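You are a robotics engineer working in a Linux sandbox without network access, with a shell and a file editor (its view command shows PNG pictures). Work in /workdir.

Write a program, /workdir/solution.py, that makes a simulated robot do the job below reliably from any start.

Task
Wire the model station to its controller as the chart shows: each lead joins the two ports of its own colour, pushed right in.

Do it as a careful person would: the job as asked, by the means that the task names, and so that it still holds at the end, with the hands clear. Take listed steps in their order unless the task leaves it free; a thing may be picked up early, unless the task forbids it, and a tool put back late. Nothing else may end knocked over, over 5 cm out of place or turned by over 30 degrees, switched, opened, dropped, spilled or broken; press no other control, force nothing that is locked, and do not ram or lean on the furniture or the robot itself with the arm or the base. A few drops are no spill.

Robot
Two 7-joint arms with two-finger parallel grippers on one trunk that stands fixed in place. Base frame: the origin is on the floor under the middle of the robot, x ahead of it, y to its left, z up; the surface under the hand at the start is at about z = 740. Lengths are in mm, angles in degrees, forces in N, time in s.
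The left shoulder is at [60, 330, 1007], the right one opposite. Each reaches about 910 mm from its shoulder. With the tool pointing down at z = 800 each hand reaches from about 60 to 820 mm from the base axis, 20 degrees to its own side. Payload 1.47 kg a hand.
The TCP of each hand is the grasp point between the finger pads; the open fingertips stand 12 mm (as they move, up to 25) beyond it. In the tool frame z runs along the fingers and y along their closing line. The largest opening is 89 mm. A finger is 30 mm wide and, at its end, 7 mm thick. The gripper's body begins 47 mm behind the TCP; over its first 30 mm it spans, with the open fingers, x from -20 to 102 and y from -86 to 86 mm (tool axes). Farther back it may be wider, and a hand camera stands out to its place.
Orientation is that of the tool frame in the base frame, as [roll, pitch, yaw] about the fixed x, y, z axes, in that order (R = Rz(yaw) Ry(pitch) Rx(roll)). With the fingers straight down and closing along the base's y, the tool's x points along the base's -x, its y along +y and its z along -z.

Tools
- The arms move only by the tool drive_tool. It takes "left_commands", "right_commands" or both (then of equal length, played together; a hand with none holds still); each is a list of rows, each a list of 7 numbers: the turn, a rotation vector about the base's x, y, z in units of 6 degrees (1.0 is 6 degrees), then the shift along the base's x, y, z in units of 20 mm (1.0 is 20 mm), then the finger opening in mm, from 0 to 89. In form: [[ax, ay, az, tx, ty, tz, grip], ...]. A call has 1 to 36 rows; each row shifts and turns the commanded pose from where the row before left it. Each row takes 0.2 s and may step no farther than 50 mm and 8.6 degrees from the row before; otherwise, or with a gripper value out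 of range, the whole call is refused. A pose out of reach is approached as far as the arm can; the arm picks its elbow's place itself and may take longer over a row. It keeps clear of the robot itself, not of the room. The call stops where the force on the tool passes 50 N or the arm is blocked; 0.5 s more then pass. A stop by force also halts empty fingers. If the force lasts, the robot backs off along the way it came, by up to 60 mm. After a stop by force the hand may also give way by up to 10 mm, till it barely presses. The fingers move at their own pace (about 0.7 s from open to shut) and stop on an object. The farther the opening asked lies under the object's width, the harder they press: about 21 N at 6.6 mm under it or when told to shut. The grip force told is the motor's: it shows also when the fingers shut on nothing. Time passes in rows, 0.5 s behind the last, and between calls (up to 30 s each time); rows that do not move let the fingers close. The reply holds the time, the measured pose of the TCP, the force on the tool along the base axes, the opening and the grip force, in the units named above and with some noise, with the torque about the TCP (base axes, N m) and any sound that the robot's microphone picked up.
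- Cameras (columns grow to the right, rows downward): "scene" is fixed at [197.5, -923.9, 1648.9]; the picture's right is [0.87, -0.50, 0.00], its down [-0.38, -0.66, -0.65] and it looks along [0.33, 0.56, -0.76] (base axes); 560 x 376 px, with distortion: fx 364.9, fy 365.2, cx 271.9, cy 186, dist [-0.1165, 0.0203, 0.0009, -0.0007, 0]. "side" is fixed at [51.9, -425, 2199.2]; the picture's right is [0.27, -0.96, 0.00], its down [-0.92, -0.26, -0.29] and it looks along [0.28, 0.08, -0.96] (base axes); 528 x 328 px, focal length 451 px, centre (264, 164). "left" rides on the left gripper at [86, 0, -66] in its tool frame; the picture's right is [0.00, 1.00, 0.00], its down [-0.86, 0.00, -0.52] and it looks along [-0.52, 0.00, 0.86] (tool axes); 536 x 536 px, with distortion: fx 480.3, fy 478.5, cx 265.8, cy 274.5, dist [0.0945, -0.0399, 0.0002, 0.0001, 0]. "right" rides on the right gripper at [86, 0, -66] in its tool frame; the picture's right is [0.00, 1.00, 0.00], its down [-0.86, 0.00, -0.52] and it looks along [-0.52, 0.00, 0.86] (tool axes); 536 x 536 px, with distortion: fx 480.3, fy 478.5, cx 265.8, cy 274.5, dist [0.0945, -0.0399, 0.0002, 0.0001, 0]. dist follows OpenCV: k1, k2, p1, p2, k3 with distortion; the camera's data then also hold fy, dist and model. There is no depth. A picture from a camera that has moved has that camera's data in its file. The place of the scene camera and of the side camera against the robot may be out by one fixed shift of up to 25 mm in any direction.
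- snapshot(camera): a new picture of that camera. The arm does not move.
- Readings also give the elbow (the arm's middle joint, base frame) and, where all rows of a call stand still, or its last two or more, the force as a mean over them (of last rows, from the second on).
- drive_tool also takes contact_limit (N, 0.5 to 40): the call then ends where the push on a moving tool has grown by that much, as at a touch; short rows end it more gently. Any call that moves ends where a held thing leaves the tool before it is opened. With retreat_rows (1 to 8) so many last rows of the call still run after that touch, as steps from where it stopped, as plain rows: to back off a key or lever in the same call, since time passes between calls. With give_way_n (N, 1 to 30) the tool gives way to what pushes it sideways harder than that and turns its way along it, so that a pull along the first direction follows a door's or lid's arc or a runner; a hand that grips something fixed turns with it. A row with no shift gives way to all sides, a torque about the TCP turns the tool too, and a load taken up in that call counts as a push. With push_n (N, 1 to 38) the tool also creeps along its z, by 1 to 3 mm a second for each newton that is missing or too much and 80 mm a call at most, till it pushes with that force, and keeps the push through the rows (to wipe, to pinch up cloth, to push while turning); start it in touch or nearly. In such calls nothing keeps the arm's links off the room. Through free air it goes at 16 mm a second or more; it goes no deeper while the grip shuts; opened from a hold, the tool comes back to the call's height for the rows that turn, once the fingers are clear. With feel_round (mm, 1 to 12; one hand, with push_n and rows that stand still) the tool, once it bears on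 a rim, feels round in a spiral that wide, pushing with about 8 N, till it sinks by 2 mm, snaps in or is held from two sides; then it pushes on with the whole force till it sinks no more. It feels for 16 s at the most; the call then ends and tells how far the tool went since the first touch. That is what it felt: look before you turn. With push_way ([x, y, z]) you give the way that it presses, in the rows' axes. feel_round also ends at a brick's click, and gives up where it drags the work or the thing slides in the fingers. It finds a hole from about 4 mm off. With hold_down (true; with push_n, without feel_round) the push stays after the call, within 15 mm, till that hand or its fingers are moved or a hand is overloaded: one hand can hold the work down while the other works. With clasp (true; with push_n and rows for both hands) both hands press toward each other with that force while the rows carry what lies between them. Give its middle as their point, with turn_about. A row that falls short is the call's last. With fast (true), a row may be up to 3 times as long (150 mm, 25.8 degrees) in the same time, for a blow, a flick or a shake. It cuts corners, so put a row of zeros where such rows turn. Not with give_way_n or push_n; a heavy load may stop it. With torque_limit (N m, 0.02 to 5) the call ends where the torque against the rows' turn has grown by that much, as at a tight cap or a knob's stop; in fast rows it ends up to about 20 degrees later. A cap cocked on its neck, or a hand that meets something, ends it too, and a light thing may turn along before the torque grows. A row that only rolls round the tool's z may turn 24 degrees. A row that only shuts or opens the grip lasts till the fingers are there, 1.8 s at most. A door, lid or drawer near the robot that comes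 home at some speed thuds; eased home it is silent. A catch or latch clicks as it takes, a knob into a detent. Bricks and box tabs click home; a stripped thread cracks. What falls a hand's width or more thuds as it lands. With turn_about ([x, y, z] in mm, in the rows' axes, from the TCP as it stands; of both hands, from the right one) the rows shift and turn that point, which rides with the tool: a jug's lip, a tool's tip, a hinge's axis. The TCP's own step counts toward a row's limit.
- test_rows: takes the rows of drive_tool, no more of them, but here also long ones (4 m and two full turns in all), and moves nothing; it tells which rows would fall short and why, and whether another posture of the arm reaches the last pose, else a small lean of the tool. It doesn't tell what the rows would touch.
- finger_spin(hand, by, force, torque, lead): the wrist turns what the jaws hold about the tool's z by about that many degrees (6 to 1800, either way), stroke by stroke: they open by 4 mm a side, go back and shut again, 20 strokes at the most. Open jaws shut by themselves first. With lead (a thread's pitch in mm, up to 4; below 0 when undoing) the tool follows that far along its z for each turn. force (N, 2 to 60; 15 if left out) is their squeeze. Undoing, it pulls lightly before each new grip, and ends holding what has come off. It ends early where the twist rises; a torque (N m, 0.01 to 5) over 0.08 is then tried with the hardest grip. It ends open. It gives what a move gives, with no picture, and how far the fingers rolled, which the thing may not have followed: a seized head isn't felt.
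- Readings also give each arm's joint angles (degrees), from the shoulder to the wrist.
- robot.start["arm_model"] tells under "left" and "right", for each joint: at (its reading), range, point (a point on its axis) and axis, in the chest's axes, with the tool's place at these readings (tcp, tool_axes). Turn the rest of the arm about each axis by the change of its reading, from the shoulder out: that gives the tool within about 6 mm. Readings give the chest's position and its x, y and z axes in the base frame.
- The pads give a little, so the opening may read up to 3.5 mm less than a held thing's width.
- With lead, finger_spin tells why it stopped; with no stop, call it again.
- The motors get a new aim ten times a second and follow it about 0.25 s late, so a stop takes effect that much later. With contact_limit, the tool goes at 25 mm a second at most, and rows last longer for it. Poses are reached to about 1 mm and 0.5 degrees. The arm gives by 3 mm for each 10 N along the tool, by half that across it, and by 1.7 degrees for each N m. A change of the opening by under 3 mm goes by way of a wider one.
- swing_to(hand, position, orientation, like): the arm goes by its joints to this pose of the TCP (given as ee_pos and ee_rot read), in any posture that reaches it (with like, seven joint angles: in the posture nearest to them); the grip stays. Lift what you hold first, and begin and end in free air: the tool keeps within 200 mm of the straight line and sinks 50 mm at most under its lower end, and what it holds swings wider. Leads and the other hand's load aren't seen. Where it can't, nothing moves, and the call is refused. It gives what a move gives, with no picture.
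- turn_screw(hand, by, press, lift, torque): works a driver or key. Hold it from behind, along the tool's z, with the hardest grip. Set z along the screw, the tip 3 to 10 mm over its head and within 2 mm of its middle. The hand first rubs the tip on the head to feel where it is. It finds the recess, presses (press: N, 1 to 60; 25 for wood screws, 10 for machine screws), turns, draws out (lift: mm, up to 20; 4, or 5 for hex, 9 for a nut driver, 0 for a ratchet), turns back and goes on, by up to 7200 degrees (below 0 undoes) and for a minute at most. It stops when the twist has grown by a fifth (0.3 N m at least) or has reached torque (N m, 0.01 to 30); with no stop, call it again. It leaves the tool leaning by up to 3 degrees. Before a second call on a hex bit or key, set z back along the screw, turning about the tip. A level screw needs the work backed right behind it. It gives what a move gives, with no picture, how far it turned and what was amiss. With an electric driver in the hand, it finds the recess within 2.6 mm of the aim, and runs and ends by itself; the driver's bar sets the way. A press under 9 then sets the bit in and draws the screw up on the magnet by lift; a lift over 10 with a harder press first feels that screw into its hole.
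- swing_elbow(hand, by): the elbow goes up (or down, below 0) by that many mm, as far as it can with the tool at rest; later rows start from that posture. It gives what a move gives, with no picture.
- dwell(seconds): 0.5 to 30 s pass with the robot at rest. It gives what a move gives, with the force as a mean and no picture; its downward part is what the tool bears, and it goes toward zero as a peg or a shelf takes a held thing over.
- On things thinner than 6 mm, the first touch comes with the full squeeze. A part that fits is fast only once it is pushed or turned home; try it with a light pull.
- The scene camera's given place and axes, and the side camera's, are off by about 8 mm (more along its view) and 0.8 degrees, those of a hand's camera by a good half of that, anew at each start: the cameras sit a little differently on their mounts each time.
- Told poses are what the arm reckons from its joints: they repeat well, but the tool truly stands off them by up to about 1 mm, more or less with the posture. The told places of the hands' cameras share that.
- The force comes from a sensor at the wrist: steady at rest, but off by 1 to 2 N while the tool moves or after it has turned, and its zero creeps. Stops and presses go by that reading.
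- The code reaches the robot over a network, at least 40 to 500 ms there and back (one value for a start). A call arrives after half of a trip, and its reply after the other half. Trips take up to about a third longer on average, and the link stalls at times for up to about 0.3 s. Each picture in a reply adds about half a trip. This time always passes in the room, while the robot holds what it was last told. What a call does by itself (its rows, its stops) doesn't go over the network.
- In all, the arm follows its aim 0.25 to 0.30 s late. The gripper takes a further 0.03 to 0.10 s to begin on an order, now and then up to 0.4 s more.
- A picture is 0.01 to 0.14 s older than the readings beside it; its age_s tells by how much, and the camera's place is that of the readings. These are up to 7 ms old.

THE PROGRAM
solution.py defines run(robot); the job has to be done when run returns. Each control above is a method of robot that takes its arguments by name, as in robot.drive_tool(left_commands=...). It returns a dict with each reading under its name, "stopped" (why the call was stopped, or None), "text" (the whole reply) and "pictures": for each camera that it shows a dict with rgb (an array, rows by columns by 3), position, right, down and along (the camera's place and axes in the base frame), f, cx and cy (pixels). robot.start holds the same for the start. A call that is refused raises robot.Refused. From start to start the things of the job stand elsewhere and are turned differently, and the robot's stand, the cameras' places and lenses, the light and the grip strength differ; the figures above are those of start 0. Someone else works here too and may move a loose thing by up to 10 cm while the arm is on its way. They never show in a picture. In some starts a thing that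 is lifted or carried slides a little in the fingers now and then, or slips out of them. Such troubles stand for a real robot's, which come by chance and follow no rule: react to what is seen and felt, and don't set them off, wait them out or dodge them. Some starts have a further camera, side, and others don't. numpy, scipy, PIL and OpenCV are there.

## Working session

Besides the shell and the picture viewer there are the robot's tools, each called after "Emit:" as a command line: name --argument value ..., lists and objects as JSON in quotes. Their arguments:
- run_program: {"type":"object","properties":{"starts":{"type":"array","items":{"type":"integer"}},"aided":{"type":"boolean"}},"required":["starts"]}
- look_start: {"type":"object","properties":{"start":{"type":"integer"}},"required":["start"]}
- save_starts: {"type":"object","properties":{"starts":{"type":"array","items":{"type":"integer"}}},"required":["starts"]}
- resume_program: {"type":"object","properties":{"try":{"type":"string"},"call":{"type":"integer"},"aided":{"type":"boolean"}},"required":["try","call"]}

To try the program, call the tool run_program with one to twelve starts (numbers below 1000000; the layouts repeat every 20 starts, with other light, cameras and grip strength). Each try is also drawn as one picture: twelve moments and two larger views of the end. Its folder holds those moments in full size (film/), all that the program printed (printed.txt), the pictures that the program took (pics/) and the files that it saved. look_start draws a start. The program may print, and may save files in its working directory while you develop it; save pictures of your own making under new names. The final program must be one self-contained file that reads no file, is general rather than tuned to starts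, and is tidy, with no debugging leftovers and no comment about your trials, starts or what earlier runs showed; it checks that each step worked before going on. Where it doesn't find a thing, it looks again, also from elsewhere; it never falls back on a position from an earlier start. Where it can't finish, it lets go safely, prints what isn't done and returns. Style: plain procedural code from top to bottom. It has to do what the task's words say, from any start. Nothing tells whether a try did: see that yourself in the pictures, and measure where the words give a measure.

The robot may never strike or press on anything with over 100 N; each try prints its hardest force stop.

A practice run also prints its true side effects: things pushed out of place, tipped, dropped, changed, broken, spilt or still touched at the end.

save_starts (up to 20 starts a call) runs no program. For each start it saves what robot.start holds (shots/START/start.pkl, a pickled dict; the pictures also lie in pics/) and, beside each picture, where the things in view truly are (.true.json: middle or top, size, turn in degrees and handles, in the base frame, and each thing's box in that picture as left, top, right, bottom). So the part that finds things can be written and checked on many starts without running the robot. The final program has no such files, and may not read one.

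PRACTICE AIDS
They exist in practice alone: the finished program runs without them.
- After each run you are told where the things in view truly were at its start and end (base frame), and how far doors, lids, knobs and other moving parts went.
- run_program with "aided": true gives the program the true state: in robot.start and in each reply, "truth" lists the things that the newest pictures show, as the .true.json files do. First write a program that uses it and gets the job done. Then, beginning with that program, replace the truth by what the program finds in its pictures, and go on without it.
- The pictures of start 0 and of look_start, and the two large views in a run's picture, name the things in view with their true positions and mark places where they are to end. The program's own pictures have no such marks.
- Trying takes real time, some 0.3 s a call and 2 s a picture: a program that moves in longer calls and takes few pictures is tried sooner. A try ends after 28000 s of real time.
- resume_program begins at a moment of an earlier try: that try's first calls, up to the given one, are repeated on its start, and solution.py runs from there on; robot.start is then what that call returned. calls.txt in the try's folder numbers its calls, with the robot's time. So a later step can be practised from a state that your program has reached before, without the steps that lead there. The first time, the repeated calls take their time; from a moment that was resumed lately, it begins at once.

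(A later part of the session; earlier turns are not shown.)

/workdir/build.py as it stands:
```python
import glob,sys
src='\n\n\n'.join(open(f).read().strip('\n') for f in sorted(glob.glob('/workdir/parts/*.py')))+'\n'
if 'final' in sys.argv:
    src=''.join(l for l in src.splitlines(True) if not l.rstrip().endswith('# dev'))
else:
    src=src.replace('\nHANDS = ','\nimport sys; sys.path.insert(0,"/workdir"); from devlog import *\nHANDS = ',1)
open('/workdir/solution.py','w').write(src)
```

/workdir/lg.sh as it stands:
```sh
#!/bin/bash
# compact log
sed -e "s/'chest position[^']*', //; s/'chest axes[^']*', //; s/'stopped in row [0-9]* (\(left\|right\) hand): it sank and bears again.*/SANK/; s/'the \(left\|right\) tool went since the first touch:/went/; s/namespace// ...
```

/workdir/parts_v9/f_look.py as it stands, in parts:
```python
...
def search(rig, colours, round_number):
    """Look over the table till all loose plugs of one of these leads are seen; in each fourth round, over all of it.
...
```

```bash
cd /workdir; for d in runs/026_*; do echo "== $d"; ./lg.sh $d 170 | grep "DROP\|at port\|start over\|FORCED\|END\|pop\|review True\|empty"; done; cat endviews.py t_p.py
```

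```text
== runs/026_start1003
121|254 DROP ('station', 'white')
132|271 at port ('station', 'white') [-0.1  0.3 -1.2] 0.0 [-0.1 -0.1  0.5]
320|675 DROP ('station', 'black')
331|694 at port ('station', 'black') [ 0.2  0.5 -0.5] 0.0 [-0.3  0.3  0.3]
572|1252 DROP ('controller', 'yellow')
583|1269 at port ('controller', 'yellow') [ 0.2 -0.1 -0.8] 0.0 [-0.3  0.   0. ]
724|1575 END 12 {'red': 0, 'black': 0, 'yellow': 0, 'green': 0, 'white': 0, 'blue': 0}
== runs/026_start1009
173|378 DROP ('station', 'white')
184|394 at port ('station', 'white') [ 0.2 -0.  -0. ] 0.0 [-0.2  0.2 -0.2]
337|744 DROP ('controller', 'yellow')
348|761 at port ('controller', 'yellow') [ 0.5 -0.2 -0.2] 0.0 [-0.6 -0.5  0.1]
519|1156 DROP ('station', 'black')
530|1173 at port ('station', 'black') [ 0.   0.4 -0.9] 0.0 [ 0.2 -0.4  0.1]
888|1982 start over ('controller', 'yellow') (hand='right', start=357.9482959064356, end=357.9482959064356, side=1)
892|1991 at port ('controller', 'yellow') [-0.2 -0.1  0.2] 12.4 [-1.2  1.7  0. ]
893|1991    >> drive_tool ['heard: pop']
1004|2258 END 12 {'red': 0, 'black': 0, 'yellow': 0, 'green': 0, 'white': 0, 'blue': 0}
== runs/026_start1012
167|370 DROP ('station', 'white')
178|389 at port ('station', 'white') [ 0.1 -0.1  0.4] 0.0 [0.1 0.  0. ]
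286|641 DROP ('station', 'black')
297|661 at port ('station', 'black') [-0.2 -0.1  0.4] 0.0 [0.4 0.  0.2]
610|1418 DROP ('controller', 'yellow')
621|1436 at port ('controller', 'yellow') [ 0.6 -0.3  0.4] 0.0 [-0.1  0.  -0.1]
716|1638 END 12 {'red': 0, 'black': 0, 'yellow': 0, 'green': 0, 'white': 0, 'blue': 0}
== runs/026_start1014
168|384 DROP ('station', 'white')
179|403 at port ('station', 'white') [-0.  -0.4 -0.2] 0.0 [ 0.   0.  -0.3]
353|824 DROP ('station', 'black')
364|843 at port ('station', 'black') [-0.1 -0.1  0.2] 0.0 [-0.3  0.2 -0.2]
487|1126 DROP ('controller', 'yellow')
498|1145 at port ('controller', 'yellow') [ 0.4 -0.1 -1.3] 0.0 [0.3 0.  0.4]
766|1798 start over ('controller', 'yellow') (hand='left', start=-1.9130116746319743, end=-1.9130116746319743, side=-1)
771|1817 at port ('controller', 'yellow') [-0.9 -3.5  1.5] 12.1 [ 0.6 -2.9  0. ]
772|1817    >> drive_tool ['heard: pop']
892|2115 END 12 {'red': 0, 'black': 0, 'yellow': 0, 'green': 0, 'white': 0, 'blue': 0}
== runs/026_start2002
56|122 DROP carry [349.5, -104.2, 879.7]
73|161     empty ('controller', 'black') False
73|161     empty ('controller', 'yellow') False
73|161     empty ('controller', 'green') False
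73|161     empty ('controller', 'white') False
73|161     empty ('controller', 'blue') False
73|161     empty ('station', 'black') False
73|161     empty ('station', 'red') False
73|161     empty ('station', 'green') False
73|161     empty ('station', 'yellow') False
73|161     empty ('station', 'blue') False
73|161     empty ('station', 'white') False
145|336 DROP carry [472.5, -448.6, 881.0]
158|360     empty ('controller', 'black') False
158|360     empty ('controller', 'yellow') False
158|360     empty ('controller', 'green') False
158|360     empty ('controller', 'blue') False
158|360     empty ('station', 'black') False
158|360     empty ('station', 'green') False
158|360     empty ('station', 'yellow') False
158|360     empty ('station', 'blue') False
158|360     empty ('station', 'white') False
378|884 DROP fetch [314.6, 318.3, 1193.9]
427|999 DROP carry [364.0, 31.0, 880.1]
443|1031     empty ('controller', 'yellow') False
443|1031     empty ('controller', 'green') False
443|1031     empty ('station', 'green') False
443|1031     empty ('station', 'yellow') False
585|1355 END 12 {'red': 0, 'black': 0, 'yellow': 0, 'green': 0, 'white': 0, 'blue': 0}
== runs/026_start2005
56|118 DROP carry [353.0, -185.7, 880.1]
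73|156     empty ('controller', 'black') False
73|156     empty ('controller', 'yellow') False
73|156     empty ('controller', 'green') False
73|156     empty ('controller', 'white') False
73|156     empty ('controller', 'blue') False
73|156     empty ('station', 'black') False
73|156     empty ('station', 'red') False
73|156     empty ('station', 'green') False
73|156     empty ('station', 'yellow') False
73|156     empty ('station', 'blue') False
73|156     empty ('station', 'white') False
166|377 DROP carry [476.7, -461.5, 880.7]
179|402     empty ('controller', 'black') False
179|402     empty ('controller', 'yellow') False
179|402     empty ('controller', 'green') False
179|402     empty ('controller', 'white') False
179|402     empty ('station', 'black') False
179|402     empty ('station', 'green') False
179|402     empty ('station', 'yellow') False
179|402     empty ('station', 'blue') False
179|402     empty ('station', 'white') False
395|927 DROP fetch [347.2, 266.9, 1209.8]
418|976 DROP carry [371.5, 111.9, 879.7]
435|1008     empty ('controller', 'black') False
435|1008     empty ('controller', 'green') False
435|1008     empty ('station', 'black') False
435|1008     empty ('station', 'green') False
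597|1389 END 12 {'red': 0, 'black': 0, 'yellow': 0, 'green': 0, 'white': 0, 'blue': 0}
== runs/026_start2016
62|120 DROP carry [378.4, -231.9, 879.0]
80|162     empty ('controller', 'red') False
80|162     empty ('controller', 'black') False
80|162     empty ('controller', 'yellow') False
80|162     empty ('controller', 'green') False
80|162     empty ('controller', 'blue') False
80|162     empty ('station', 'black') False
80|162     empty ('station', 'red') False
80|162     empty ('station', 'green') False
80|162     empty ('station', 'yellow') False
80|162     empty ('station', 'blue') False
80|162     empty ('station', 'white') False
149|322 DROP carry [458.5, -474.6, 879.2]
162|346     empty ('controller', 'red') False
162|346     empty ('controller', 'black') False
162|346     empty ('controller', 'yellow') False
162|346     empty ('controller', 'green') False
162|346     empty ('station', 'black') False
162|346     empty ('station', 'red') False
162|346     empty ('station', 'green') False
162|346     empty ('station', 'yellow') False
162|346     empty ('station', 'blue') False
413|927 DROP fetch [352.0, 255.4, 1221.6]
461|1040 DROP carry [380.0, -53.8, 880.3]
477|1072     empty ('controller', 'yellow') False
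477|1072     empty ('controller', 'green') False
477|1072     empty ('station', 'green') False
477|1072     empty ('station', 'yellow') False
604|1363 END 12 {'red': 0, 'black': 0, 'yellow': 0, 'green': 0, 'white': 0, 'blue': 0}
== runs/026_start3006
102|221 FORCED ('controller', 'blue')
102|221 start over ('controller', 'blue') (hand='right', start=362.7971041803412, end=362.7971041803412, side=1)
106|235 at port ('controller', 'blue') [-0.6  1.6 -1. ] 11.9 [-0.6  2.2  0.3]
107|235    >> drive_tool ['heard: pop']
332|799 FORCED ('controller', 'yellow')
332|799 start over ('controller', 'yellow') (hand='left', start=2.797104180341222, end=2.797104180341222, side=-1)
336|807 at port ('controller', 'yellow') [0.1 1.9 0. ] 11.9 [-1.   2.4  0.2]
337|807    >> drive_tool ['heard: pop']
635|1534 END 12 {'red': 0, 'black': 0, 'yellow': 0, 'green': 0, 'white': 0, 'blue': 0}
import sys,glob,cv2,numpy as np
rows=[]
for run in sys.argv[1:]:
    fs=sorted(glob.glob(run+'/pics/*_right.png'),key=lambda f:int(f.split('/')[-1].split('_')[0]))[-4:]
    ims=[cv2.imread(f)[::-1,::-1] for f in fs]; ims=[ims[0][:,170:400],ims[1],ims[2],ims[3][:,150:400]]
    im=np.hstack([i[265:385] for i in ims]).copy()
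    cv2.putText(im,run.split('_')[-1],(4,16),0,0.55,(255,255,0),2); rows.append(im)
cv2.imwrite('v/m.png',np.vstack(rows))
import glob,re,numpy as np
end={208:((497,-213),(510,-763)),130:((496,-152),(509,-702)),133:((495,-41),(511,-590)),137:((502,-45),(486,-595)),161:((500,17),(491,-533)),124:((497,-126),(490,-676)),138:((565,-31),(557,-581)),112:((484,-128),(514,-631)),103:((515,-68),(494,-617)),106:((485,-68),(513,-617)),109:((512,-162),(491,-711)),116:((500,-16),(490,-566))}
for s,(a,b) in end.items():
    for run in sorted(glob.glob('runs/*_start*'),reverse=True):
        if int(run.split('start')[1])%20!=s%20: continue
        try: L=open(run+'/log.txt').read()
        except OSError: continue
        g=re.search(r" ports .*?(\{.*\})",L)
        if g:
            P=eval(g[1]); k=('controller','black' if s==112 else 'red')
            print(s,run,(np.array(a)-P[k][:2]).round(),(np.array(b)-P['station','white'][:2]).round()); break
```

```bash
cd /workdir && cp -r parts parts_v10 && python3 build.py final && python3 chk.py && cp solution.py final_v4.py && grep -n "dev\|note(\|import\|open(" solution.py; python3 -c "import ast;ast.parse(open('solution.py').read())"; sed -n '/^def start_over/,$p' solution.py
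```

```text
lines 1484 long []
dev words []
unused top ['run'] dups []
blank runs 0
2:from contextlib import suppress
3:from itertools import product
4:from types import SimpleNamespace
6:import cv2
7:import numpy as np
8:from scipy import fft, ndimage
9:from scipy.optimize import linear_sum_assignment
10:from scipy.sparse.csgraph import dijkstra
11:from scipy.spatial.distance import cdist
12:from scipy.spatial.transform import Rotation
def start_over(rig, lead):
    """Unplug a half-wired lead whose loose plug is not to be had, and fetch it anew; tells whether it was unplugged."""
    key = next(key for key in rig.wired if key[1] == lead.colour)
    place = at_height(rig.ports[key].place, PLUG_Z) - 170 * way(rig.facing)
    plug = SimpleNamespace(place=place, heading=rig.facing, opening=24)
    plan = plan_carry(rig, plug, key)
    if not (plan and grip_at_port(rig, plan, key)):
        return False
    rig.wired.discard(key)
    rig.restarted.add(lead.colour)
    lead.plugs = [plug]
    put_back(rig, lead, plug, plan)
    fetch_lead(rig, search(rig, [lead.colour], 3))
    return True


def work_on(rig, lead):
    """Take the first step that can be taken with a lead; at every third try the steps come in another order."""
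    rig.tries[lead.colour] += 1
    loose, change = len(free_ports(rig, lead.colour)) == 2, rig.tries[lead.colour] % 3 == 0
    by_cable = fetch_lead if loose else shift_by_cable
    if loose and not at_hand(rig, lead):
        steps = (wire_lead, shift_by_plug, by_cable) if change else (by_cable, wire_lead, shift_by_plug)
    else:
        steps = (wire_lead, by_cable, shift_by_plug) if change else (wire_lead, shift_by_plug, by_cable)
    if not loose and rig.tries[lead.colour] % 5 == 0 and lead.colour not in rig.restarted:
        steps = (wire_lead, start_over, shift_by_plug, by_cable)
    for step in steps:
        if step(rig, lead):
            return


def wire_all(rig):
    """Work on the leads till all are in or none is worth another try. A lead once begun comes first."""
    for _ in range(60):
        ranks = {colour: (rig.tries[colour] // 5, len(free_ports(rig, colour)))
                 for colour in COLOURS if free_ports(rig, colour) and rig.tries[colour] < 15}
        if not ranks:
            return
        first = [colour for colour in ranks if ranks[colour] == min(ranks.values())]
        lead = search(rig, first, max(rig.tries[colour] for colour in first))
        work_on(rig, lead)


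def run(robot):
    rig = SimpleNamespace(
        robot=robot, now=dict(robot.start), model=robot.start["arm_model"],
        opening=dict.fromkeys(HANDS, OPEN), errors={hand: np.zeros(6) for hand in HANDS},
        ports={}, facing=0.0, chart_edge=CHART_EDGE, wired=set(), restarted=set(), tries=dict.fromkeys(COLOURS, 0))
    try:
        if survey_ports(rig):
            calibrate_left(rig)
            measure_chart(rig)
            for _ in range(3):
                wire_all(rig)
                review_ports(rig)
                if len(rig.wired) == len(rig.ports):
                    break
    except robot.Refused as refusal:
        print(f"The robot refused a move: {refusal}")
        for hand in HANDS:
            let_go(rig, hand)
    for hand in HANDS:
        park(rig, hand)
    missing = [f"{colour} at the {box}" for box, colour in product(BOXES, COLOURS) if (box, colour) not in rig.wired]
    print("Not plugged in: " + ", ".join(missing) if missing else "All six leads are plugged in.")
```

Emit:
run_program --starts '[400,421,444,467,488,510,533,557,578,599,603,635]'

```text
start 400: the program ran to its end; ended at 946 s after 450 calls; force stops 0; side effects: none; picture: runs/027_start400/film.png
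truly, at the start (base frame, mm): yellow lead middle [714.0, -52.0, 743.0]; yellow plug middle [864.0, -40.0, 746.0], turned 82.0 degrees; yellow plug middle [859.0, -79.0, 746.0], turned 82.0 degrees; red lead middle [252.0, -243.0, 742.0]; red plug middle [231.0, -94.0, 746.0], turned 175.0 degrees; red plug middle [271.0, -97.0, 746.0], turned 175.0 degrees; blue lead middle [343.0, -299.0, 742.0]; blue plug middle [305.0, -153.0, 746.0], turned -179.0 degrees; blue plug middle [345.0, -152.0, 746.0], turned -179.0 degrees; white lead middle [427.0, -272.0, 742.0]; white plug middle [378.0, -129.0, 746.0], turned -174.0 degrees; white plug middle [418.0, -125.0, 746.0], turned -174.0 degrees; black lead middle [590.0, 138.0, 742.0]; black plug middle [741.0, 124.0, 746.0], turned 72.0 degrees; black plug middle [729.0, 86.0, 746.0], turned 72.0 degrees; green lead middle [688.0, -19.0, 743.0]
truly, at the end (base frame, mm): yellow lead middle [396.0, -490.0, 760.0]; yellow plug middle [510.0, -680.0, 781.0], turned 82.0 degrees; yellow plug middle [498.0, -314.0, 781.0], turned 90.0 degrees; red lead middle [401.0, -425.0, 758.0]; red plug middle [507.0, -588.0, 781.0], turned 90.0 degrees; red plug middle [495.0, -222.0, 781.0], turned 91.0 degrees; blue lead middle [424.0, -543.0, 752.0]; blue plug middle [513.0, -726.0, 781.0], turned 91.0 degrees; blue plug middle [503.0, -452.0, 781.0], turned 92.0 degrees; white lead middle [418.0, -571.0, 751.0]; white plug middle [514.0, -772.0, 781.0], turned 90.0 degrees; white plug middle [501.0, -406.0, 781.0], turned 92.0 degrees; black lead middle [425.0, -364.0, 764.0]; black plug middle [505.0, -542.0, 781.0], turned 82.0 degrees; black plug middle [496.0, -268.0, 781.0], turned 95.0 degrees; green lead middle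 [378.0, -480.0, 758.0]
All six leads are plugged in.

start 421: the program ran to its end; ended at 995 s after 466 calls; force stops 0; side effects: none; picture: runs/027_start421/film.png
truly, at the start (base frame, mm): yellow lead middle [592.0, 200.0, 742.0]; yellow plug middle [743.0, 187.0, 746.0], turned 72.0 degrees; yellow plug middle [731.0, 149.0, 746.0], turned 73.0 degrees; red lead middle [255.0, -91.0, 744.0]; red plug middle [225.0, 58.0, 746.0], turned 179.0 degrees; red plug middle [265.0, 57.0, 746.0], turned 179.0 degrees; blue lead middle [333.0, -84.0, 743.0]; blue plug middle [309.0, 65.0, 746.0], turned 177.0 degrees; blue plug middle [349.0, 63.0, 746.0], turned 177.0 degrees; white lead middle [350.0, -32.0, 743.0]; white plug middle [392.0, 113.0, 746.0], turned 154.0 degrees; white plug middle [428.0, 95.0, 746.0], turned 154.0 degrees; black lead middle [656.0, 392.0, 740.0]; black plug middle [800.0, 350.0, 746.0], turned 64.0 degrees; black plug middle [783.0, 314.0, 746.0], turned 64.0 degrees; green lead middle [750.0, 136.0, 742.0]
truly, at the end (base frame, mm): yellow lead middle [410.0, -249.0, 767.0]; yellow plug middle [493.0, -441.0, 781.0], turned 87.0 degrees; yellow plug middle [499.0, -75.0, 781.0], turned 88.0 degrees; red lead middle [421.0, -171.0, 766.0]; red plug middle [494.0, -349.0, 781.0], turned 85.0 degrees; red plug middle [500.0, 17.0, 781.0], turned 88.0 degrees; blue lead middle [439.0, -332.0, 765.0]; blue plug middle [491.0, -486.0, 781.0], turned 88.0 degrees; blue plug middle [496.0, -213.0, 781.0], turned -89.0 degrees; white lead middle [453.0, -348.0, 766.0]; white plug middle [491.0, -533.0, 781.0], turned 87.0 degrees; white plug middle [496.0, -167.0, 781.0], turned 88.0 degrees; black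 lead middle [394.0, -166.0, 759.0]; black plug middle [500.0, -29.0, 781.0], turned -93.0 degrees; black plug middle [494.0, -303.0, 781.0], turned -89.0 degrees; green lead middle [388.0, -241.0, 771.0]
All six leads are plugged in.

start 444: the program ran to its end; ended at 958 s after 432 calls; force stops 0; side effects: none; picture: runs/027_start444/film.png
truly, at the start (base frame, mm): yellow lead middle [583.0, -10.0, 743.0]; yellow plug middle [734.0, -18.0, 746.0], turned 74.0 degrees; yellow plug middle [723.0, -57.0, 746.0], turned 74.0 degrees; red lead middle [320.0, -125.0, 745.0]; red plug middle [230.0, -5.0, 746.0], turned -154.0 degrees; red plug middle [266.0, 13.0, 746.0], turned -154.0 degrees; blue lead middle [341.0, -134.0, 744.0]; blue plug middle [308.0, 13.0, 746.0], turned -180.0 degrees; blue plug middle [348.0, 14.0, 746.0], turned -180.0 degrees; white lead middle [417.0, -150.0, 742.0]; white plug middle [389.0, -1.0, 746.0], turned 178.0 degrees; white plug middle [429.0, -2.0, 746.0], turned 178.0 degrees; black lead middle [692.0, 265.0, 742.0]; black plug middle [842.0, 282.0, 746.0], turned 84.0 degrees; black plug middle [838.0, 242.0, 746.0], turned 84.0 degrees; green lead middle [670.0, 58.0, 743.0]
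truly, at the end (base frame, mm): yellow lead middle [393.0, -392.0, 766.0]; yellow plug middle [496.0, -218.0, 781.0], turned -94.0 degrees; yellow plug middle [492.0, -584.0, 781.0], turned 95.0 degrees; red lead middle [431.0, -311.0, 763.0]; red plug middle [494.0, -492.0, 781.0], turned 87.0 degrees; red plug middle [497.0, -126.0, 781.0], turned 88.0 degrees; blue lead middle [408.0, -468.0, 757.0]; blue plug middle [492.0, -630.0, 781.0], turned -90.0 degrees; blue plug middle [495.0, -356.0, 781.0], turned 90.0 degrees; white lead middle [400.0, -470.0, 751.0]; white plug middle [490.0, -676.0, 781.0], turned 87.0 degrees; white plug middle [495.0, -310.0, 781.0], turned 90.0 degrees; black lead middle [394.0, -309.0, 755.0]; black plug middle [494.0, -446.0, 781.0], turned -89.0 degrees; black plug middle [496.0, -172.0, 781.0], turned 88.0 degrees; green lead middle [386.0, -363.0, 764.0]
All six leads are plugged in.

start 467: the program ran to its end; ended at 1032 s after 478 calls; force stops 0; side effects: none; picture: runs/027_start467/film.png
truly, at the start (base frame, mm): yellow lead middle [726.0, -16.0, 742.0]; yellow plug middle [845.0, 76.0, 746.0], turned 115.0 degrees; yellow plug middle [862.0, 40.0, 746.0], turned 115.0 degrees; red lead middle [296.0, -197.0, 744.0]; red plug middle [236.0, -59.0, 746.0], turned -165.0 degrees; red plug middle [274.0, -48.0, 746.0], turned -165.0 degrees; blue lead middle [327.0, -188.0, 743.0]; blue plug middle [310.0, -38.0, 746.0], turned 178.0 degrees; blue plug middle [350.0, -39.0, 746.0], turned 178.0 degrees; white lead middle [380.0, -123.0, 743.0]; white plug middle [434.0, 18.0, 746.0], turned 150.0 degrees; white plug middle [469.0, -1.0, 746.0], turned 150.0 degrees; black lead middle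 [592.0, 175.0, 742.0]; black plug middle [735.0, 223.0, 746.0], turned 96.0 degrees; black plug middle [739.0, 184.0, 746.0], turned 96.0 degrees; green lead middle [688.0, 153.0, 743.0]
truly, at the end (base frame, mm): yellow lead middle [417.0, -411.0, 769.0]; yellow plug middle [510.0, -234.0, 781.0], turned -90.0 degrees; yellow plug middle [513.0, -600.0, 781.0], turned -93.0 degrees; red lead middle [437.0, -357.0, 761.0]; red plug middle [512.0, -508.0, 781.0], turned -53.0 degrees; red plug middle [508.0, -143.0, 781.0], turned 90.0 degrees; blue lead middle [446.0, -445.0, 764.0]; blue plug middle [515.0, -646.0, 781.0], turned 90.0 degrees; blue plug middle [511.0, -372.0, 781.0], turned 91.0 degrees; white lead middle [445.0, -483.0, 778.0]; white plug middle [510.0, -326.0, 781.0], turned 91.0 degrees; white plug middle [514.0, -692.0, 781.0], turned -92.0 degrees; black lead middle [406.0, -326.0, 760.0]; black plug middle [509.0, -188.0, 781.0], turned -91.0 degrees; black plug middle [512.0, -462.0, 781.0], turned -106.0 degrees; green lead middle [396.0, -419.0, 767.0]
All six leads are plugged in.

start 488: the program ran to its end; ended at 1157 s after 494 calls; force stops 0; side effects: none; picture: runs/027_start488/film.png
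truly, at the start (base frame, mm): yellow lead middle [624.0, 76.0, 744.0]; yellow plug middle [763.0, 19.0, 746.0], turned 60.0 degrees; yellow plug middle [744.0, -15.0, 746.0], turned 60.0 degrees; red lead middle [230.0, -235.0, 742.0]; red plug middle [216.0, -85.0, 746.0], turned 173.0 degrees; red plug middle [256.0, -89.0, 746.0], turned 173.0 degrees; blue lead middle [336.0, -240.0, 744.0]; blue plug middle [303.0, -94.0, 746.0], turned -178.0 degrees; blue plug middle [342.0, -92.0, 746.0], turned -178.0 degrees; white lead middle [399.0, -181.0, 742.0]; white plug middle [387.0, -30.0, 746.0], turned 171.0 degrees; white plug middle [426.0, -36.0, 746.0], turned 171.0 degrees; black lead middle [585.0, 73.0, 744.0]; black plug middle [727.0, 123.0, 746.0], turned 99.0 degrees; black plug middle [734.0, 84.0, 746.0], turned 99.0 degrees; green lead middle [686.0, 69.0, 744.0]
truly, at the end (base frame, mm): yellow lead middle [431.0, -453.0, 770.0]; yellow plug middle [500.0, -305.0, 781.0], turned -90.0 degrees; yellow plug middle [509.0, -671.0, 781.0], turned -100.0 degrees; red lead middle [423.0, -404.0, 763.0]; red plug middle [507.0, -579.0, 781.0], turned 86.0 degrees; red plug middle [497.0, -213.0, 781.0], turned 90.0 degrees; blue lead middle [416.0, -576.0, 755.0]; blue plug middle [509.0, -717.0, 781.0], turned 85.0 degrees; blue plug middle [503.0, -443.0, 781.0], turned 90.0 degrees; white lead middle [438.0, -549.0, 759.0]; white plug middle [510.0, -763.0, 781.0], turned 91.0 degrees; white plug middle [502.0, -397.0, 781.0], turned 93.0 degrees; black lead middle [414.0, -400.0, 758.0]; black plug middle [498.0, -259.0, 781.0], turned -90.0 degrees; black plug middle [506.0, -533.0, 781.0], turned -91.0 degrees; green lead middle [387.0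, -470.0, 758.0]
All six leads are plugged in.

start 510: the program ran to its end; ended at 1145 s after 535 calls; force stops 0; side effects: none; picture: runs/027_start510/film.png
truly, at the start (base frame, mm): yellow lead middle [698.0, 3.0, 742.0]; yellow plug middle [849.0, 4.0, 746.0], turned 78.0 degrees; yellow plug middle [841.0, -35.0, 746.0], turned 78.0 degrees; red lead middle [230.0, -193.0, 742.0]; red plug middle [223.0, -43.0, 746.0], turned 170.0 degrees; red plug middle [262.0, -49.0, 746.0], turned 170.0 degrees; blue lead middle [334.0, -198.0, 743.0]; blue plug middle [306.0, -50.0, 746.0], turned 178.0 degrees; blue plug middle [346.0, -51.0, 746.0], turned 178.0 degrees; white lead middle [373.0, -185.0, 743.0]; white plug middle [391.0, -36.0, 746.0], turned 161.0 degrees; white plug middle [429.0, -48.0, 746.0], turned 162.0 degrees; black lead middle [780.0, 319.0, 717.0]; black plug middle [904.0, 257.0, 746.0], turned -125.0 degrees; black plug middle [879.0, 224.0, 746.0], turned 52.0 degrees; green lead middle [604.0, 88.0, 742.0]
truly, at the end (base frame, mm): yellow lead middle [399.0, -422.0, 768.0]; yellow plug middle [498.0, -244.0, 781.0], turned -91.0 degrees; yellow plug middle [507.0, -610.0, 781.0], turned 98.0 degrees; red lead middle [412.0, -346.0, 774.0]; red plug middle [504.0, -518.0, 781.0], turned 91.0 degrees; red plug middle [495.0, -152.0, 781.0], turned 90.0 degrees; blue lead middle [440.0, -514.0, 772.0]; blue plug middle [506.0, -656.0, 781.0], turned 151.0 degrees; blue plug middle [500.0, -382.0, 781.0], turned 95.0 degrees; white lead middle [456.0, -510.0, 764.0]; white plug middle [508.0, -702.0, 781.0], turned -84.0 degrees; white plug middle [499.0, -336.0, 781.0], turned 93.0 degrees; black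 lead middle [408.0, -312.0, 775.0]; black plug middle [496.0, -198.0, 781.0], turned -89.0 degrees; black plug middle [502.0, -472.0, 781.0], turned -89.0 degrees; green lead middle [386.0, -415.0, 776.0]
All six leads are plugged in.

start 533: the program ran to its end; ended at 1038 s after 447 calls; force stops 0; side effects: none; picture: runs/027_start533/film.png
truly, at the start (base frame, mm): yellow lead middle [659.0, 81.0, 742.0]; yellow plug middle [801.0, 133.0, 746.0], turned 97.0 degrees; yellow plug middle [806.0, 93.0, 746.0], turned 97.0 degrees; red lead middle [276.0, -41.0, 744.0]; red plug middle [217.0, 96.0, 746.0], turned -167.0 degrees; red plug middle [256.0, 106.0, 746.0], turned -167.0 degrees; blue lead middle [342.0, -74.0, 742.0]; blue plug middle [308.0, 72.0, 746.0], turned -178.0 degrees; blue plug middle [348.0, 74.0, 746.0], turned -178.0 degrees; white lead middle [453.0, -33.0, 747.0]; white plug middle [394.0, 107.0, 746.0], turned -169.0 degrees; white plug middle [433.0, 114.0, 746.0], turned -169.0 degrees; black lead middle [720.0, 420.0, 716.0]; black plug middle [848.0, 372.0, 746.0], turned -117.0 degrees; black plug middle [829.0, 336.0, 746.0], turned 61.0 degrees; green lead middle [744.0, 266.0, 742.0]
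truly, at the end (base frame, mm): yellow lead middle [412.0, -317.0, 770.0]; yellow plug middle [498.0, -132.0, 781.0], turned -90.0 degrees; yellow plug middle [509.0, -498.0, 781.0], turned 95.0 degrees; red lead middle [430.0, -235.0, 770.0]; red plug middle [505.0, -406.0, 781.0], turned 88.0 degrees; red plug middle [496.0, -40.0, 781.0], turned 91.0 degrees; blue lead middle [412.0, -376.0, 765.0]; blue plug middle [510.0, -544.0, 781.0], turned -88.0 degrees; blue plug middle [503.0, -270.0, 781.0], turned 94.0 degrees; white lead middle [408.0, -403.0, 752.0]; white plug middle [511.0, -590.0, 781.0], turned -9.0 degrees; white plug middle [501.0, -224.0, 781.0], turned 92.0 degrees; black lead middle [415.0, -221.0, 772.0]; black plug middle [497.0, -86.0, 781.0], turned -89.0 degrees; black plug middle [504.0, -360.0, 781.0], turned -88.0 degrees; green lead middle [401.0, -305.0, 768.0]
All six leads are plugged in.

start 557: the program ran to its end; ended at 1136 s after 515 calls; force stops 0; side effects: none; picture: runs/027_start557/film.png
truly, at the start (base frame, mm): yellow lead middle [634.0, 90.0, 742.0]; yellow plug middle [785.0, 91.0, 746.0], turned 78.0 degrees; yellow plug middle [777.0, 52.0, 746.0], turned 78.0 degrees; red lead middle [235.0, -73.0, 742.0]; red plug middle [238.0, 77.0, 746.0], turned 166.0 degrees; red plug middle [276.0, 68.0, 746.0], turned 166.0 degrees; blue lead middle [343.0, -70.0, 742.0]; blue plug middle [311.0, 78.0, 746.0], turned 179.0 degrees; blue plug middle [351.0, 78.0, 746.0], turned 180.0 degrees; white lead middle [445.0, -99.0, 745.0]; white plug middle [400.0, 45.0, 746.0], turned -175.0 degrees; white plug middle [440.0, 49.0, 746.0], turned -175.0 degrees; black lead middle [706.0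, 408.0, 731.0]; black plug middle [844.0, 357.0, 746.0], turned -118.0 degrees; black plug middle [824.0, 321.0, 746.0], turned 61.0 degrees; green lead middle [667.0, 264.0, 742.0]
truly, at the end (base frame, mm): yellow lead middle [398.0, -312.0, 768.0]; yellow plug middle [499.0, -137.0, 781.0], turned -93.0 degrees; yellow plug middle [489.0, -503.0, 781.0], turned 92.0 degrees; red lead middle [412.0, -234.0, 773.0]; red plug middle [491.0, -411.0, 781.0], turned 85.0 degrees; red plug middle [502.0, -45.0, 781.0], turned 85.0 degrees; blue lead middle [435.0, -370.0, 764.0]; blue plug middle [488.0, -549.0, 781.0], turned -92.0 degrees; blue plug middle [495.0, -275.0, 781.0], turned 87.0 degrees; white lead middle [422.0, -397.0, 765.0]; white plug middle [487.0, -595.0, 781.0], turned 87.0 degrees; white plug middle [497.0, -229.0, 781.0], turned 88.0 degrees; black lead middle [419.0, -218.0, 762.0]; black plug middle [500.0, -91.0, 781.0], turned -92.0 degrees; black plug middle [494.0, -365.0, 781.0], turned -92.0 degrees; green lead middle [377.0, -309.0, 770.0]
All six leads are plugged in.

start 578: the program ran to its end; ended at 1060 s after 441 calls; force stops 0; side effects: none; picture: runs/027_start578/film.png
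truly, at the start (base frame, mm): yellow lead middle [700.0, 128.0, 742.0]; yellow plug middle [849.0, 106.0, 746.0], turned 69.0 degrees; yellow plug middle [835.0, 68.0, 746.0], turned 69.0 degrees; red lead middle [343.0, -153.0, 742.0]; red plug middle [289.0, -13.0, 746.0], turned -170.0 degrees; red plug middle [328.0, -5.0, 746.0], turned -169.0 degrees; blue lead middle [389.0, -120.0, 743.0]; blue plug middle [361.0, 27.0, 746.0], turned 179.0 degrees; blue plug middle [401.0, 27.0, 746.0], turned 180.0 degrees; white lead middle [482.0, -97.0, 742.0]; white plug middle [439.0, 47.0, 746.0], turned -176.0 degrees; white plug middle [479.0, 50.0, 746.0], turned -176.0 degrees; black lead middle [669.0, 355.0, 734.0]; black plug middle [808.0, 305.0, 746.0], turned -118.0 degrees; black plug middle [788.0, 268.0, 746.0], turned 61.0 degrees; green lead middle [625.0, 201.0, 743.0]
truly, at the end (base frame, mm): yellow lead middle [466.0, -299.0, 769.0]; yellow plug middle [563.0, -123.0, 781.0], turned -93.0 degrees; yellow plug middle [557.0, -489.0, 781.0], turned 91.0 degrees; red lead middle [484.0, -221.0, 767.0]; red plug middle [558.0, -397.0, 781.0], turned -78.0 degrees; red plug middle [563.0, -31.0, 781.0], turned 87.0 degrees; blue lead middle [459.0, -396.0, 756.0]; blue plug middle [557.0, -535.0, 781.0], turned 86.0 degrees; blue plug middle [560.0, -261.0, 781.0], turned 88.0 degrees; white lead middle [467.0, -376.0, 753.0]; white plug middle [556.0, -581.0, 781.0], turned 87.0 degrees; white plug middle [560.0, -215.0, 781.0], turned 90.0 degrees; black lead middle [458.0, -211.0, 769.0]; black plug middle [562.0, -77.0, 781.0], turned -91.0 degrees; black plug middle [559.0, -351.0, 780.0], turned -93.0 degrees; green lead middle [450.0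, -306.0, 760.0]
All six leads are plugged in.

start 599: the program ran to its end; ended at 1083 s after 445 calls; force stops 0; side effects: none; picture: runs/027_start599/film.png
truly, at the start (base frame, mm): yellow lead middle [728.0, 258.0, 742.0]; yellow plug middle [877.0, 284.0, 746.0], turned 87.0 degrees; yellow plug middle [875.0, 244.0, 746.0], turned 87.0 degrees; red lead middle [258.0, 39.0, 742.0]; red plug middle [232.0, 188.0, 746.0], turned 177.0 degrees; red plug middle [272.0, 186.0, 746.0], turned 177.0 degrees; blue lead middle [347.0, 37.0, 742.0]; blue plug middle [310.0, 183.0, 746.0], turned -179.0 degrees; blue plug middle [350.0, 184.0, 746.0], turned -179.0 degrees; white lead middle [439.0, 17.0, 742.0]; white plug middle [395.0, 161.0, 746.0], turned -176.0 degrees; white plug middle [434.0, 164.0, 746.0], turned -176.0 degrees; black lead middle [688.0, 500.0, 738.0]; black plug middle [833.0, 466.0, 746.0], turned -111.0 degrees; black plug middle [818.0, 427.0, 746.0], turned 68.0 degrees; green lead middle [745.0, 330.0, 744.0]
truly, at the end (base frame, mm): yellow lead middle [421.0, -192.0, 772.0]; yellow plug middle [507.0, -12.0, 781.0], turned -92.0 degrees; yellow plug middle [499.0, -378.0, 781.0], turned 94.0 degrees; red lead middle [402.0, -117.0, 758.0]; red plug middle [501.0, -286.0, 781.0], turned 63.0 degrees; red plug middle [507.0, 80.0, 781.0], turned 88.0 degrees; blue lead middle [410.0, -258.0, 764.0]; blue plug middle [500.0, -424.0, 781.0], turned -91.0 degrees; blue plug middle [503.0, -150.0, 781.0], turned 90.0 degrees; white lead middle [427.0, -287.0, 751.0]; white plug middle [498.0, -470.0, 781.0], turned 88.0 degrees; white plug middle [504.0, -104.0, 781.0], turned 89.0 degrees; black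 lead middle [397.0, -96.0, 763.0]; black plug middle [507.0, 34.0, 781.0], turned -91.0 degrees; black plug middle [503.0, -240.0, 780.0], turned -93.0 degrees; green lead middle [380.0, -180.0, 768.0]
All six leads are plugged in.

start 603: the program ran to its end; ended at 972 s after 446 calls; force stops 0; side effects: none; picture: runs/027_start603/film.png
truly, at the start (base frame, mm): yellow lead middle [687.0, 57.0, 742.0]; yellow plug middle [834.0, 91.0, 746.0], turned 90.0 degrees; yellow plug middle [834.0, 51.0, 746.0], turned 90.0 degrees; red lead middle [233.0, -94.0, 742.0]; red plug middle [220.0, 56.0, 746.0], turned 172.0 degrees; red plug middle [260.0, 51.0, 746.0], turned 172.0 degrees; blue lead middle [356.0, -64.0, 743.0]; blue plug middle [308.0, 80.0, 746.0], turned -174.0 degrees; blue plug middle [348.0, 84.0, 746.0], turned -174.0 degrees; white lead middle [417.0, -101.0, 742.0]; white plug middle [388.0, 47.0, 746.0], turned 178.0 degrees; white plug middle [428.0, 46.0, 746.0], turned 178.0 degrees; black lead middle [583.0, 307.0, 742.0]; black plug middle [733.0, 328.0, 746.0], turned 85.0 degrees; black plug middle [730.0, 288.0, 746.0], turned 85.0 degrees; green lead middle [753.0, 125.0, 744.0]
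truly, at the end (base frame, mm): yellow lead middle [404.0, -329.0, 768.0]; yellow plug middle [512.0, -159.0, 781.0], turned -94.0 degrees; yellow plug middle [498.0, -525.0, 781.0], turned 96.0 degrees; red lead middle [426.0, -250.0, 769.0]; red plug middle [501.0, -433.0, 781.0], turned 85.0 degrees; red plug middle [514.0, -67.0, 781.0], turned 86.0 degrees; blue lead middle [444.0, -402.0, 760.0]; blue plug middle [496.0, -571.0, 781.0], turned -93.0 degrees; blue plug middle [506.0, -297.0, 781.0], turned 87.0 degrees; white lead middle [452.0, -415.0, 754.0]; white plug middle [495.0, -617.0, 781.0], turned -92.0 degrees; white plug middle [508.0, -251.0, 781.0], turned 88.0 degrees; black lead middle [404.0, -250.0, 757.0]; black plug middle [513.0, -113.0, 781.0], turned -94.0 degrees; black plug middle [502.0, -387.0, 781.0], turned 90.0 degrees; green lead middle [394.0, -328.0, 757.0]
All six leads are plugged in.

start 635: the program ran to its end; ended at 947 s after 446 calls; force stops 0; side effects: none; picture: runs/027_start635/film.png
truly, at the start (base frame, mm): yellow lead middle [626.0, 54.0, 745.0]; yellow plug middle [733.0, 161.0, 746.0], turned 123.0 degrees; yellow plug middle [755.0, 128.0, 746.0], turned 123.0 degrees; red lead middle [266.0, -50.0, 743.0]; red plug middle [227.0, 96.0, 746.0], turned -177.0 degrees; red plug middle [267.0, 98.0, 746.0], turned -177.0 degrees; blue lead middle [345.0, -56.0, 743.0]; blue plug middle [304.0, 89.0, 746.0], turned -177.0 degrees; blue plug middle [344.0, 92.0, 746.0], turned -177.0 degrees; white lead middle [406.0, -59.0, 742.0]; white plug middle [378.0, 89.0, 746.0], turned 178.0 degrees; white plug middle [418.0, 88.0, 746.0], turned 178.0 degrees; black lead middle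 [632.0, 343.0, 742.0]; black plug middle [777.0, 386.0, 746.0], turned 94.0 degrees; black plug middle [780.0, 346.0, 746.0], turned 94.0 degrees; green lead middle [745.0, 197.0, 746.0]
truly, at the end (base frame, mm): yellow lead middle [405.0, -322.0, 770.0]; yellow plug middle [508.0, -156.0, 781.0], turned -92.0 degrees; yellow plug middle [503.0, -523.0, 781.0], turned -93.0 degrees; red lead middle [419.0, -252.0, 765.0]; red plug middle [503.0, -430.0, 781.0], turned -79.0 degrees; blue lead middle [437.0, -387.0, 766.0]; blue plug middle [501.0, -568.0, 781.0], turned -91.0 degrees; blue plug middle [506.0, -294.0, 781.0], turned 88.0 degrees; white lead middle [440.0, -396.0, 760.0]; white plug middle [501.0, -614.0, 781.0], turned 89.0 degrees; white plug middle [506.0, -249.0, 781.0], turned 91.0 degrees; black lead middle [402.0, -243.0, 758.0]; black plug middle [510.0, -111.0, 781.0], turned -93.0 degrees; black plug middle [504.0, -384.0, 781.0], turned 165.0 degrees; green lead middle [390.0, -323.0, 767.0]; green plug middle [508.0, -203.0, 781.0], turned -92.0 degrees
All six leads are plugged in.
```

```bash
cd /workdir && python3 endviews.py runs/027_start{400,421,444,467,488,510} && cp v/m.png v/e1.png && python3 endviews.py runs/027_start{533,557,578,599,603,635} && cp v/m.png v/e2.png && cat > t_p2.py <<'E'
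import glob,re,numpy as np
end={400:((495,-222),(514,-772)),421:((500,17),(491,-533)),444:((497,-126),(490,-676)),467:((508,-143),(514,-692)),488:((497,-213),(510,-763)),510:((495,-152),(508,-702)),533:((496,-40),(511,-590)),557:((502,-45),(487,-595)),578:((563,-31),(556,-581)),599:((507,80),(498,-470)),603:((514,-67),(495,-617)),635:((510,-111),(501,-614))}
for s,(a,b) in end.items():
    for run in sorted(glob.glob('runs/*_start*'),reverse=True):
        if int(run.split('start')[1])%20!=s%20: continue
        try: L=open(run+'/log.txt').read()
        except OSError: continue
        g=re.search(r" ports .*?(\{.*\})",L)
        if g:
            P=eval(g[1]); k=('controller','black' if s==635 else 'red')
            print(s,run,(np.array(a)-P[k][:2]).round(),(np.array(b)-P['station','white'][:2]).round()); break
    else: print(s,'no reference')
E
python3 t_p2.py; for d in runs/027_*; do echo $d $(grep -ci "thud\|pop\|left the tool" $d/calls.txt); done; head -5 runs/027_start400/calls.txt
```

```text
400 runs/006_start0 [-12.   1.] [-10.   1.]
421 runs/022_start141 [-11.  -0.] [-11.  -0.]
444 runs/025_start123464 [-9. -4.] [-9. -3.]
467 runs/025_start227 [-12.  -1.] [-10.  -0.]
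488 runs/025_start228 [-12.  -0.] [-12.  -0.]
510 runs/022_start110 [-13.   1.] [-12.   0.]
533 runs/019_start93 [-10.  -0.] [-11.  -1.]
557 runs/019_start97 [-11.   2.] [-10.   0.]
578 runs/007_start18 [-12.   1.] [-12.   1.]
599 runs/022_start119 [-13.   2.] [-11.   1.]
603 runs/026_start1003 [-14.   3.] [-12.   2.]
635 runs/025_start1015 [-13.  -1.] [-13.   2.]
runs/027_start400 0
runs/027_start421 0
runs/027_start444 0
runs/027_start467 0
runs/027_start488 0
runs/027_start510 0
runs/027_start533 0
runs/027_start557 0
runs/027_start578 0
runs/027_start599 0
runs/027_start603 0
runs/027_start635 0
1 3.0 s swing_to
2 4.8 s swing_to
3 4.9 s snapshot
4 7.1 s swing_to
5 7.2 s snapshot
```

View /workdir/v/e1.png

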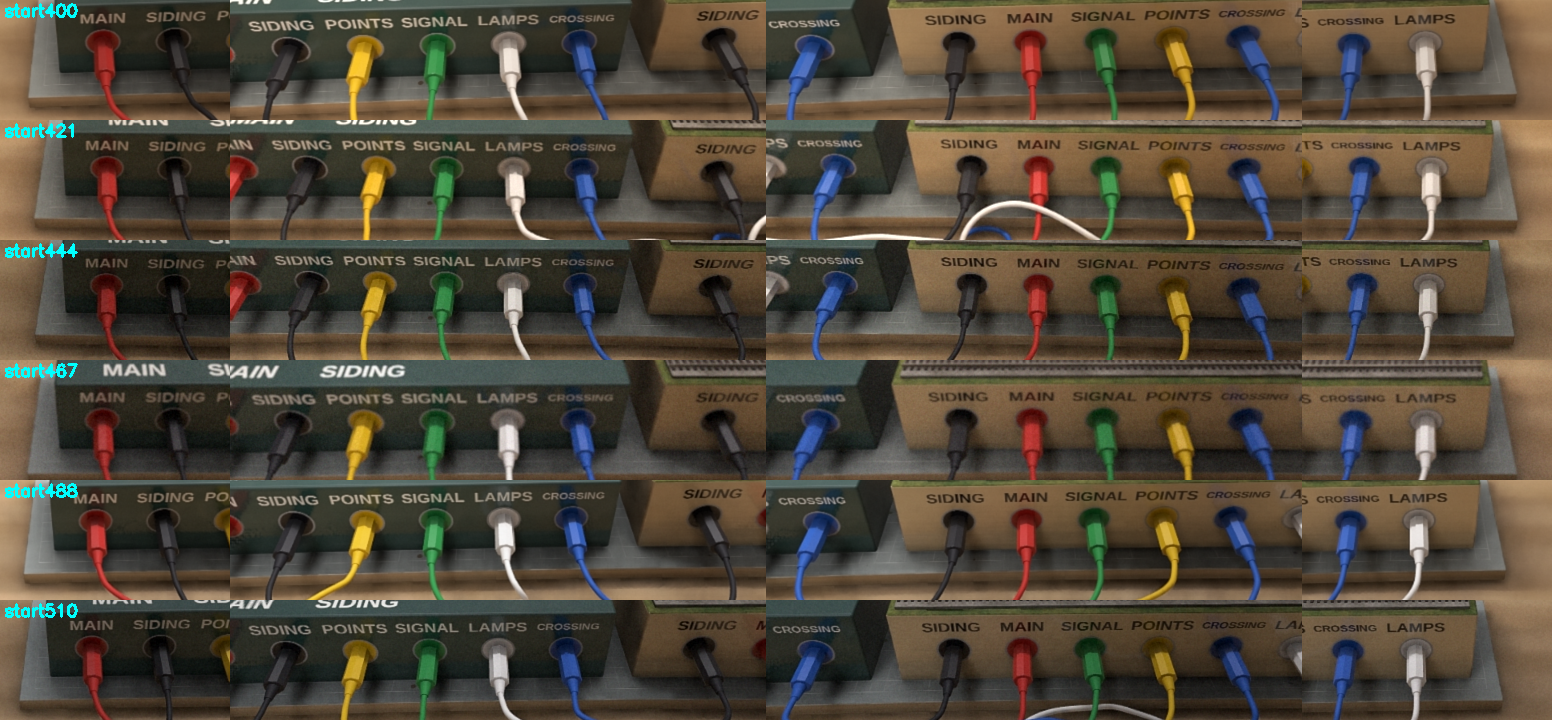

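View /workdir/v/e2.png

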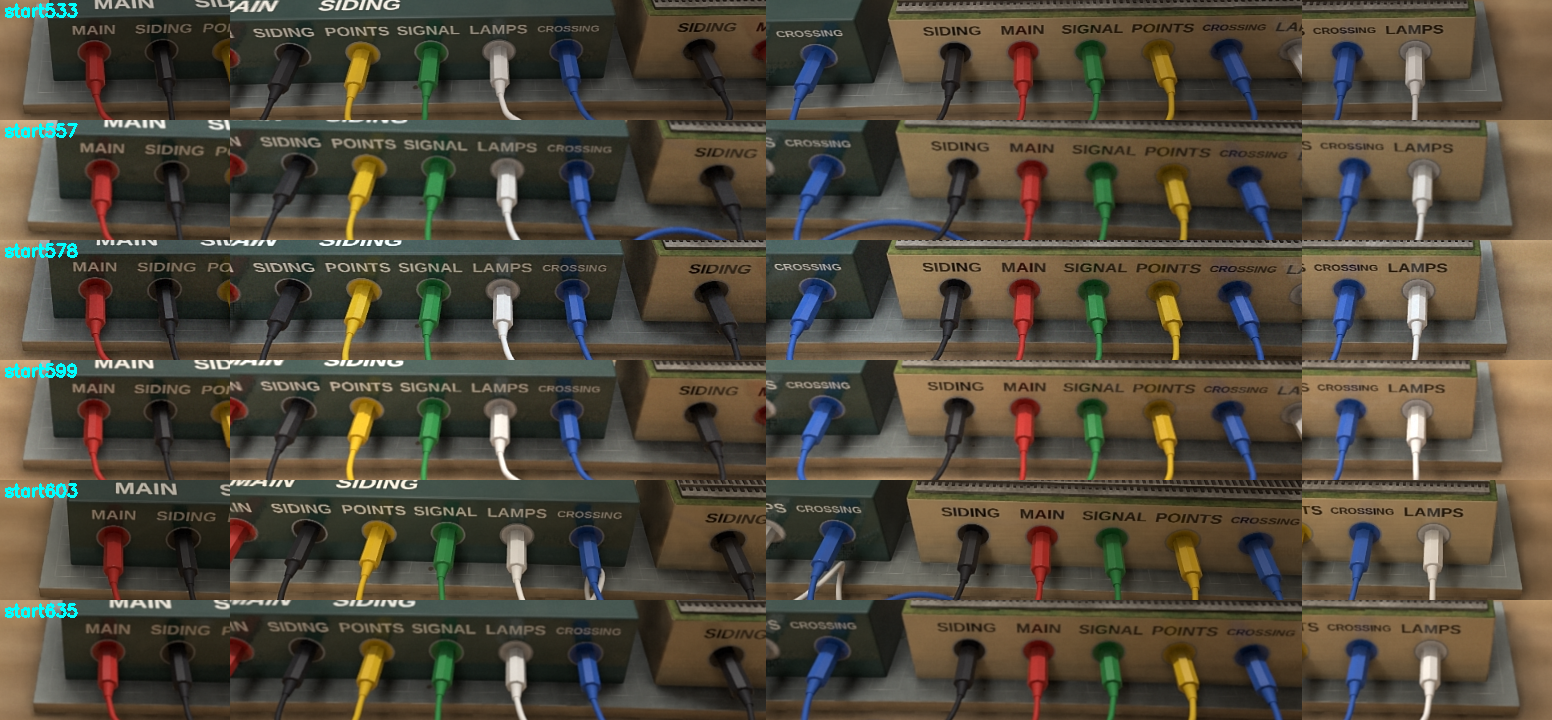

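```bash
cd /workdir && cmp solution.py final_v4.py && echo "solution.py is the file that ran in 027" && python3 chk.py
```

```text
solution.py is the file that ran in 027
lines 1484 long []
dev words []
unused top ['run'] dups []
blank runs 0
```

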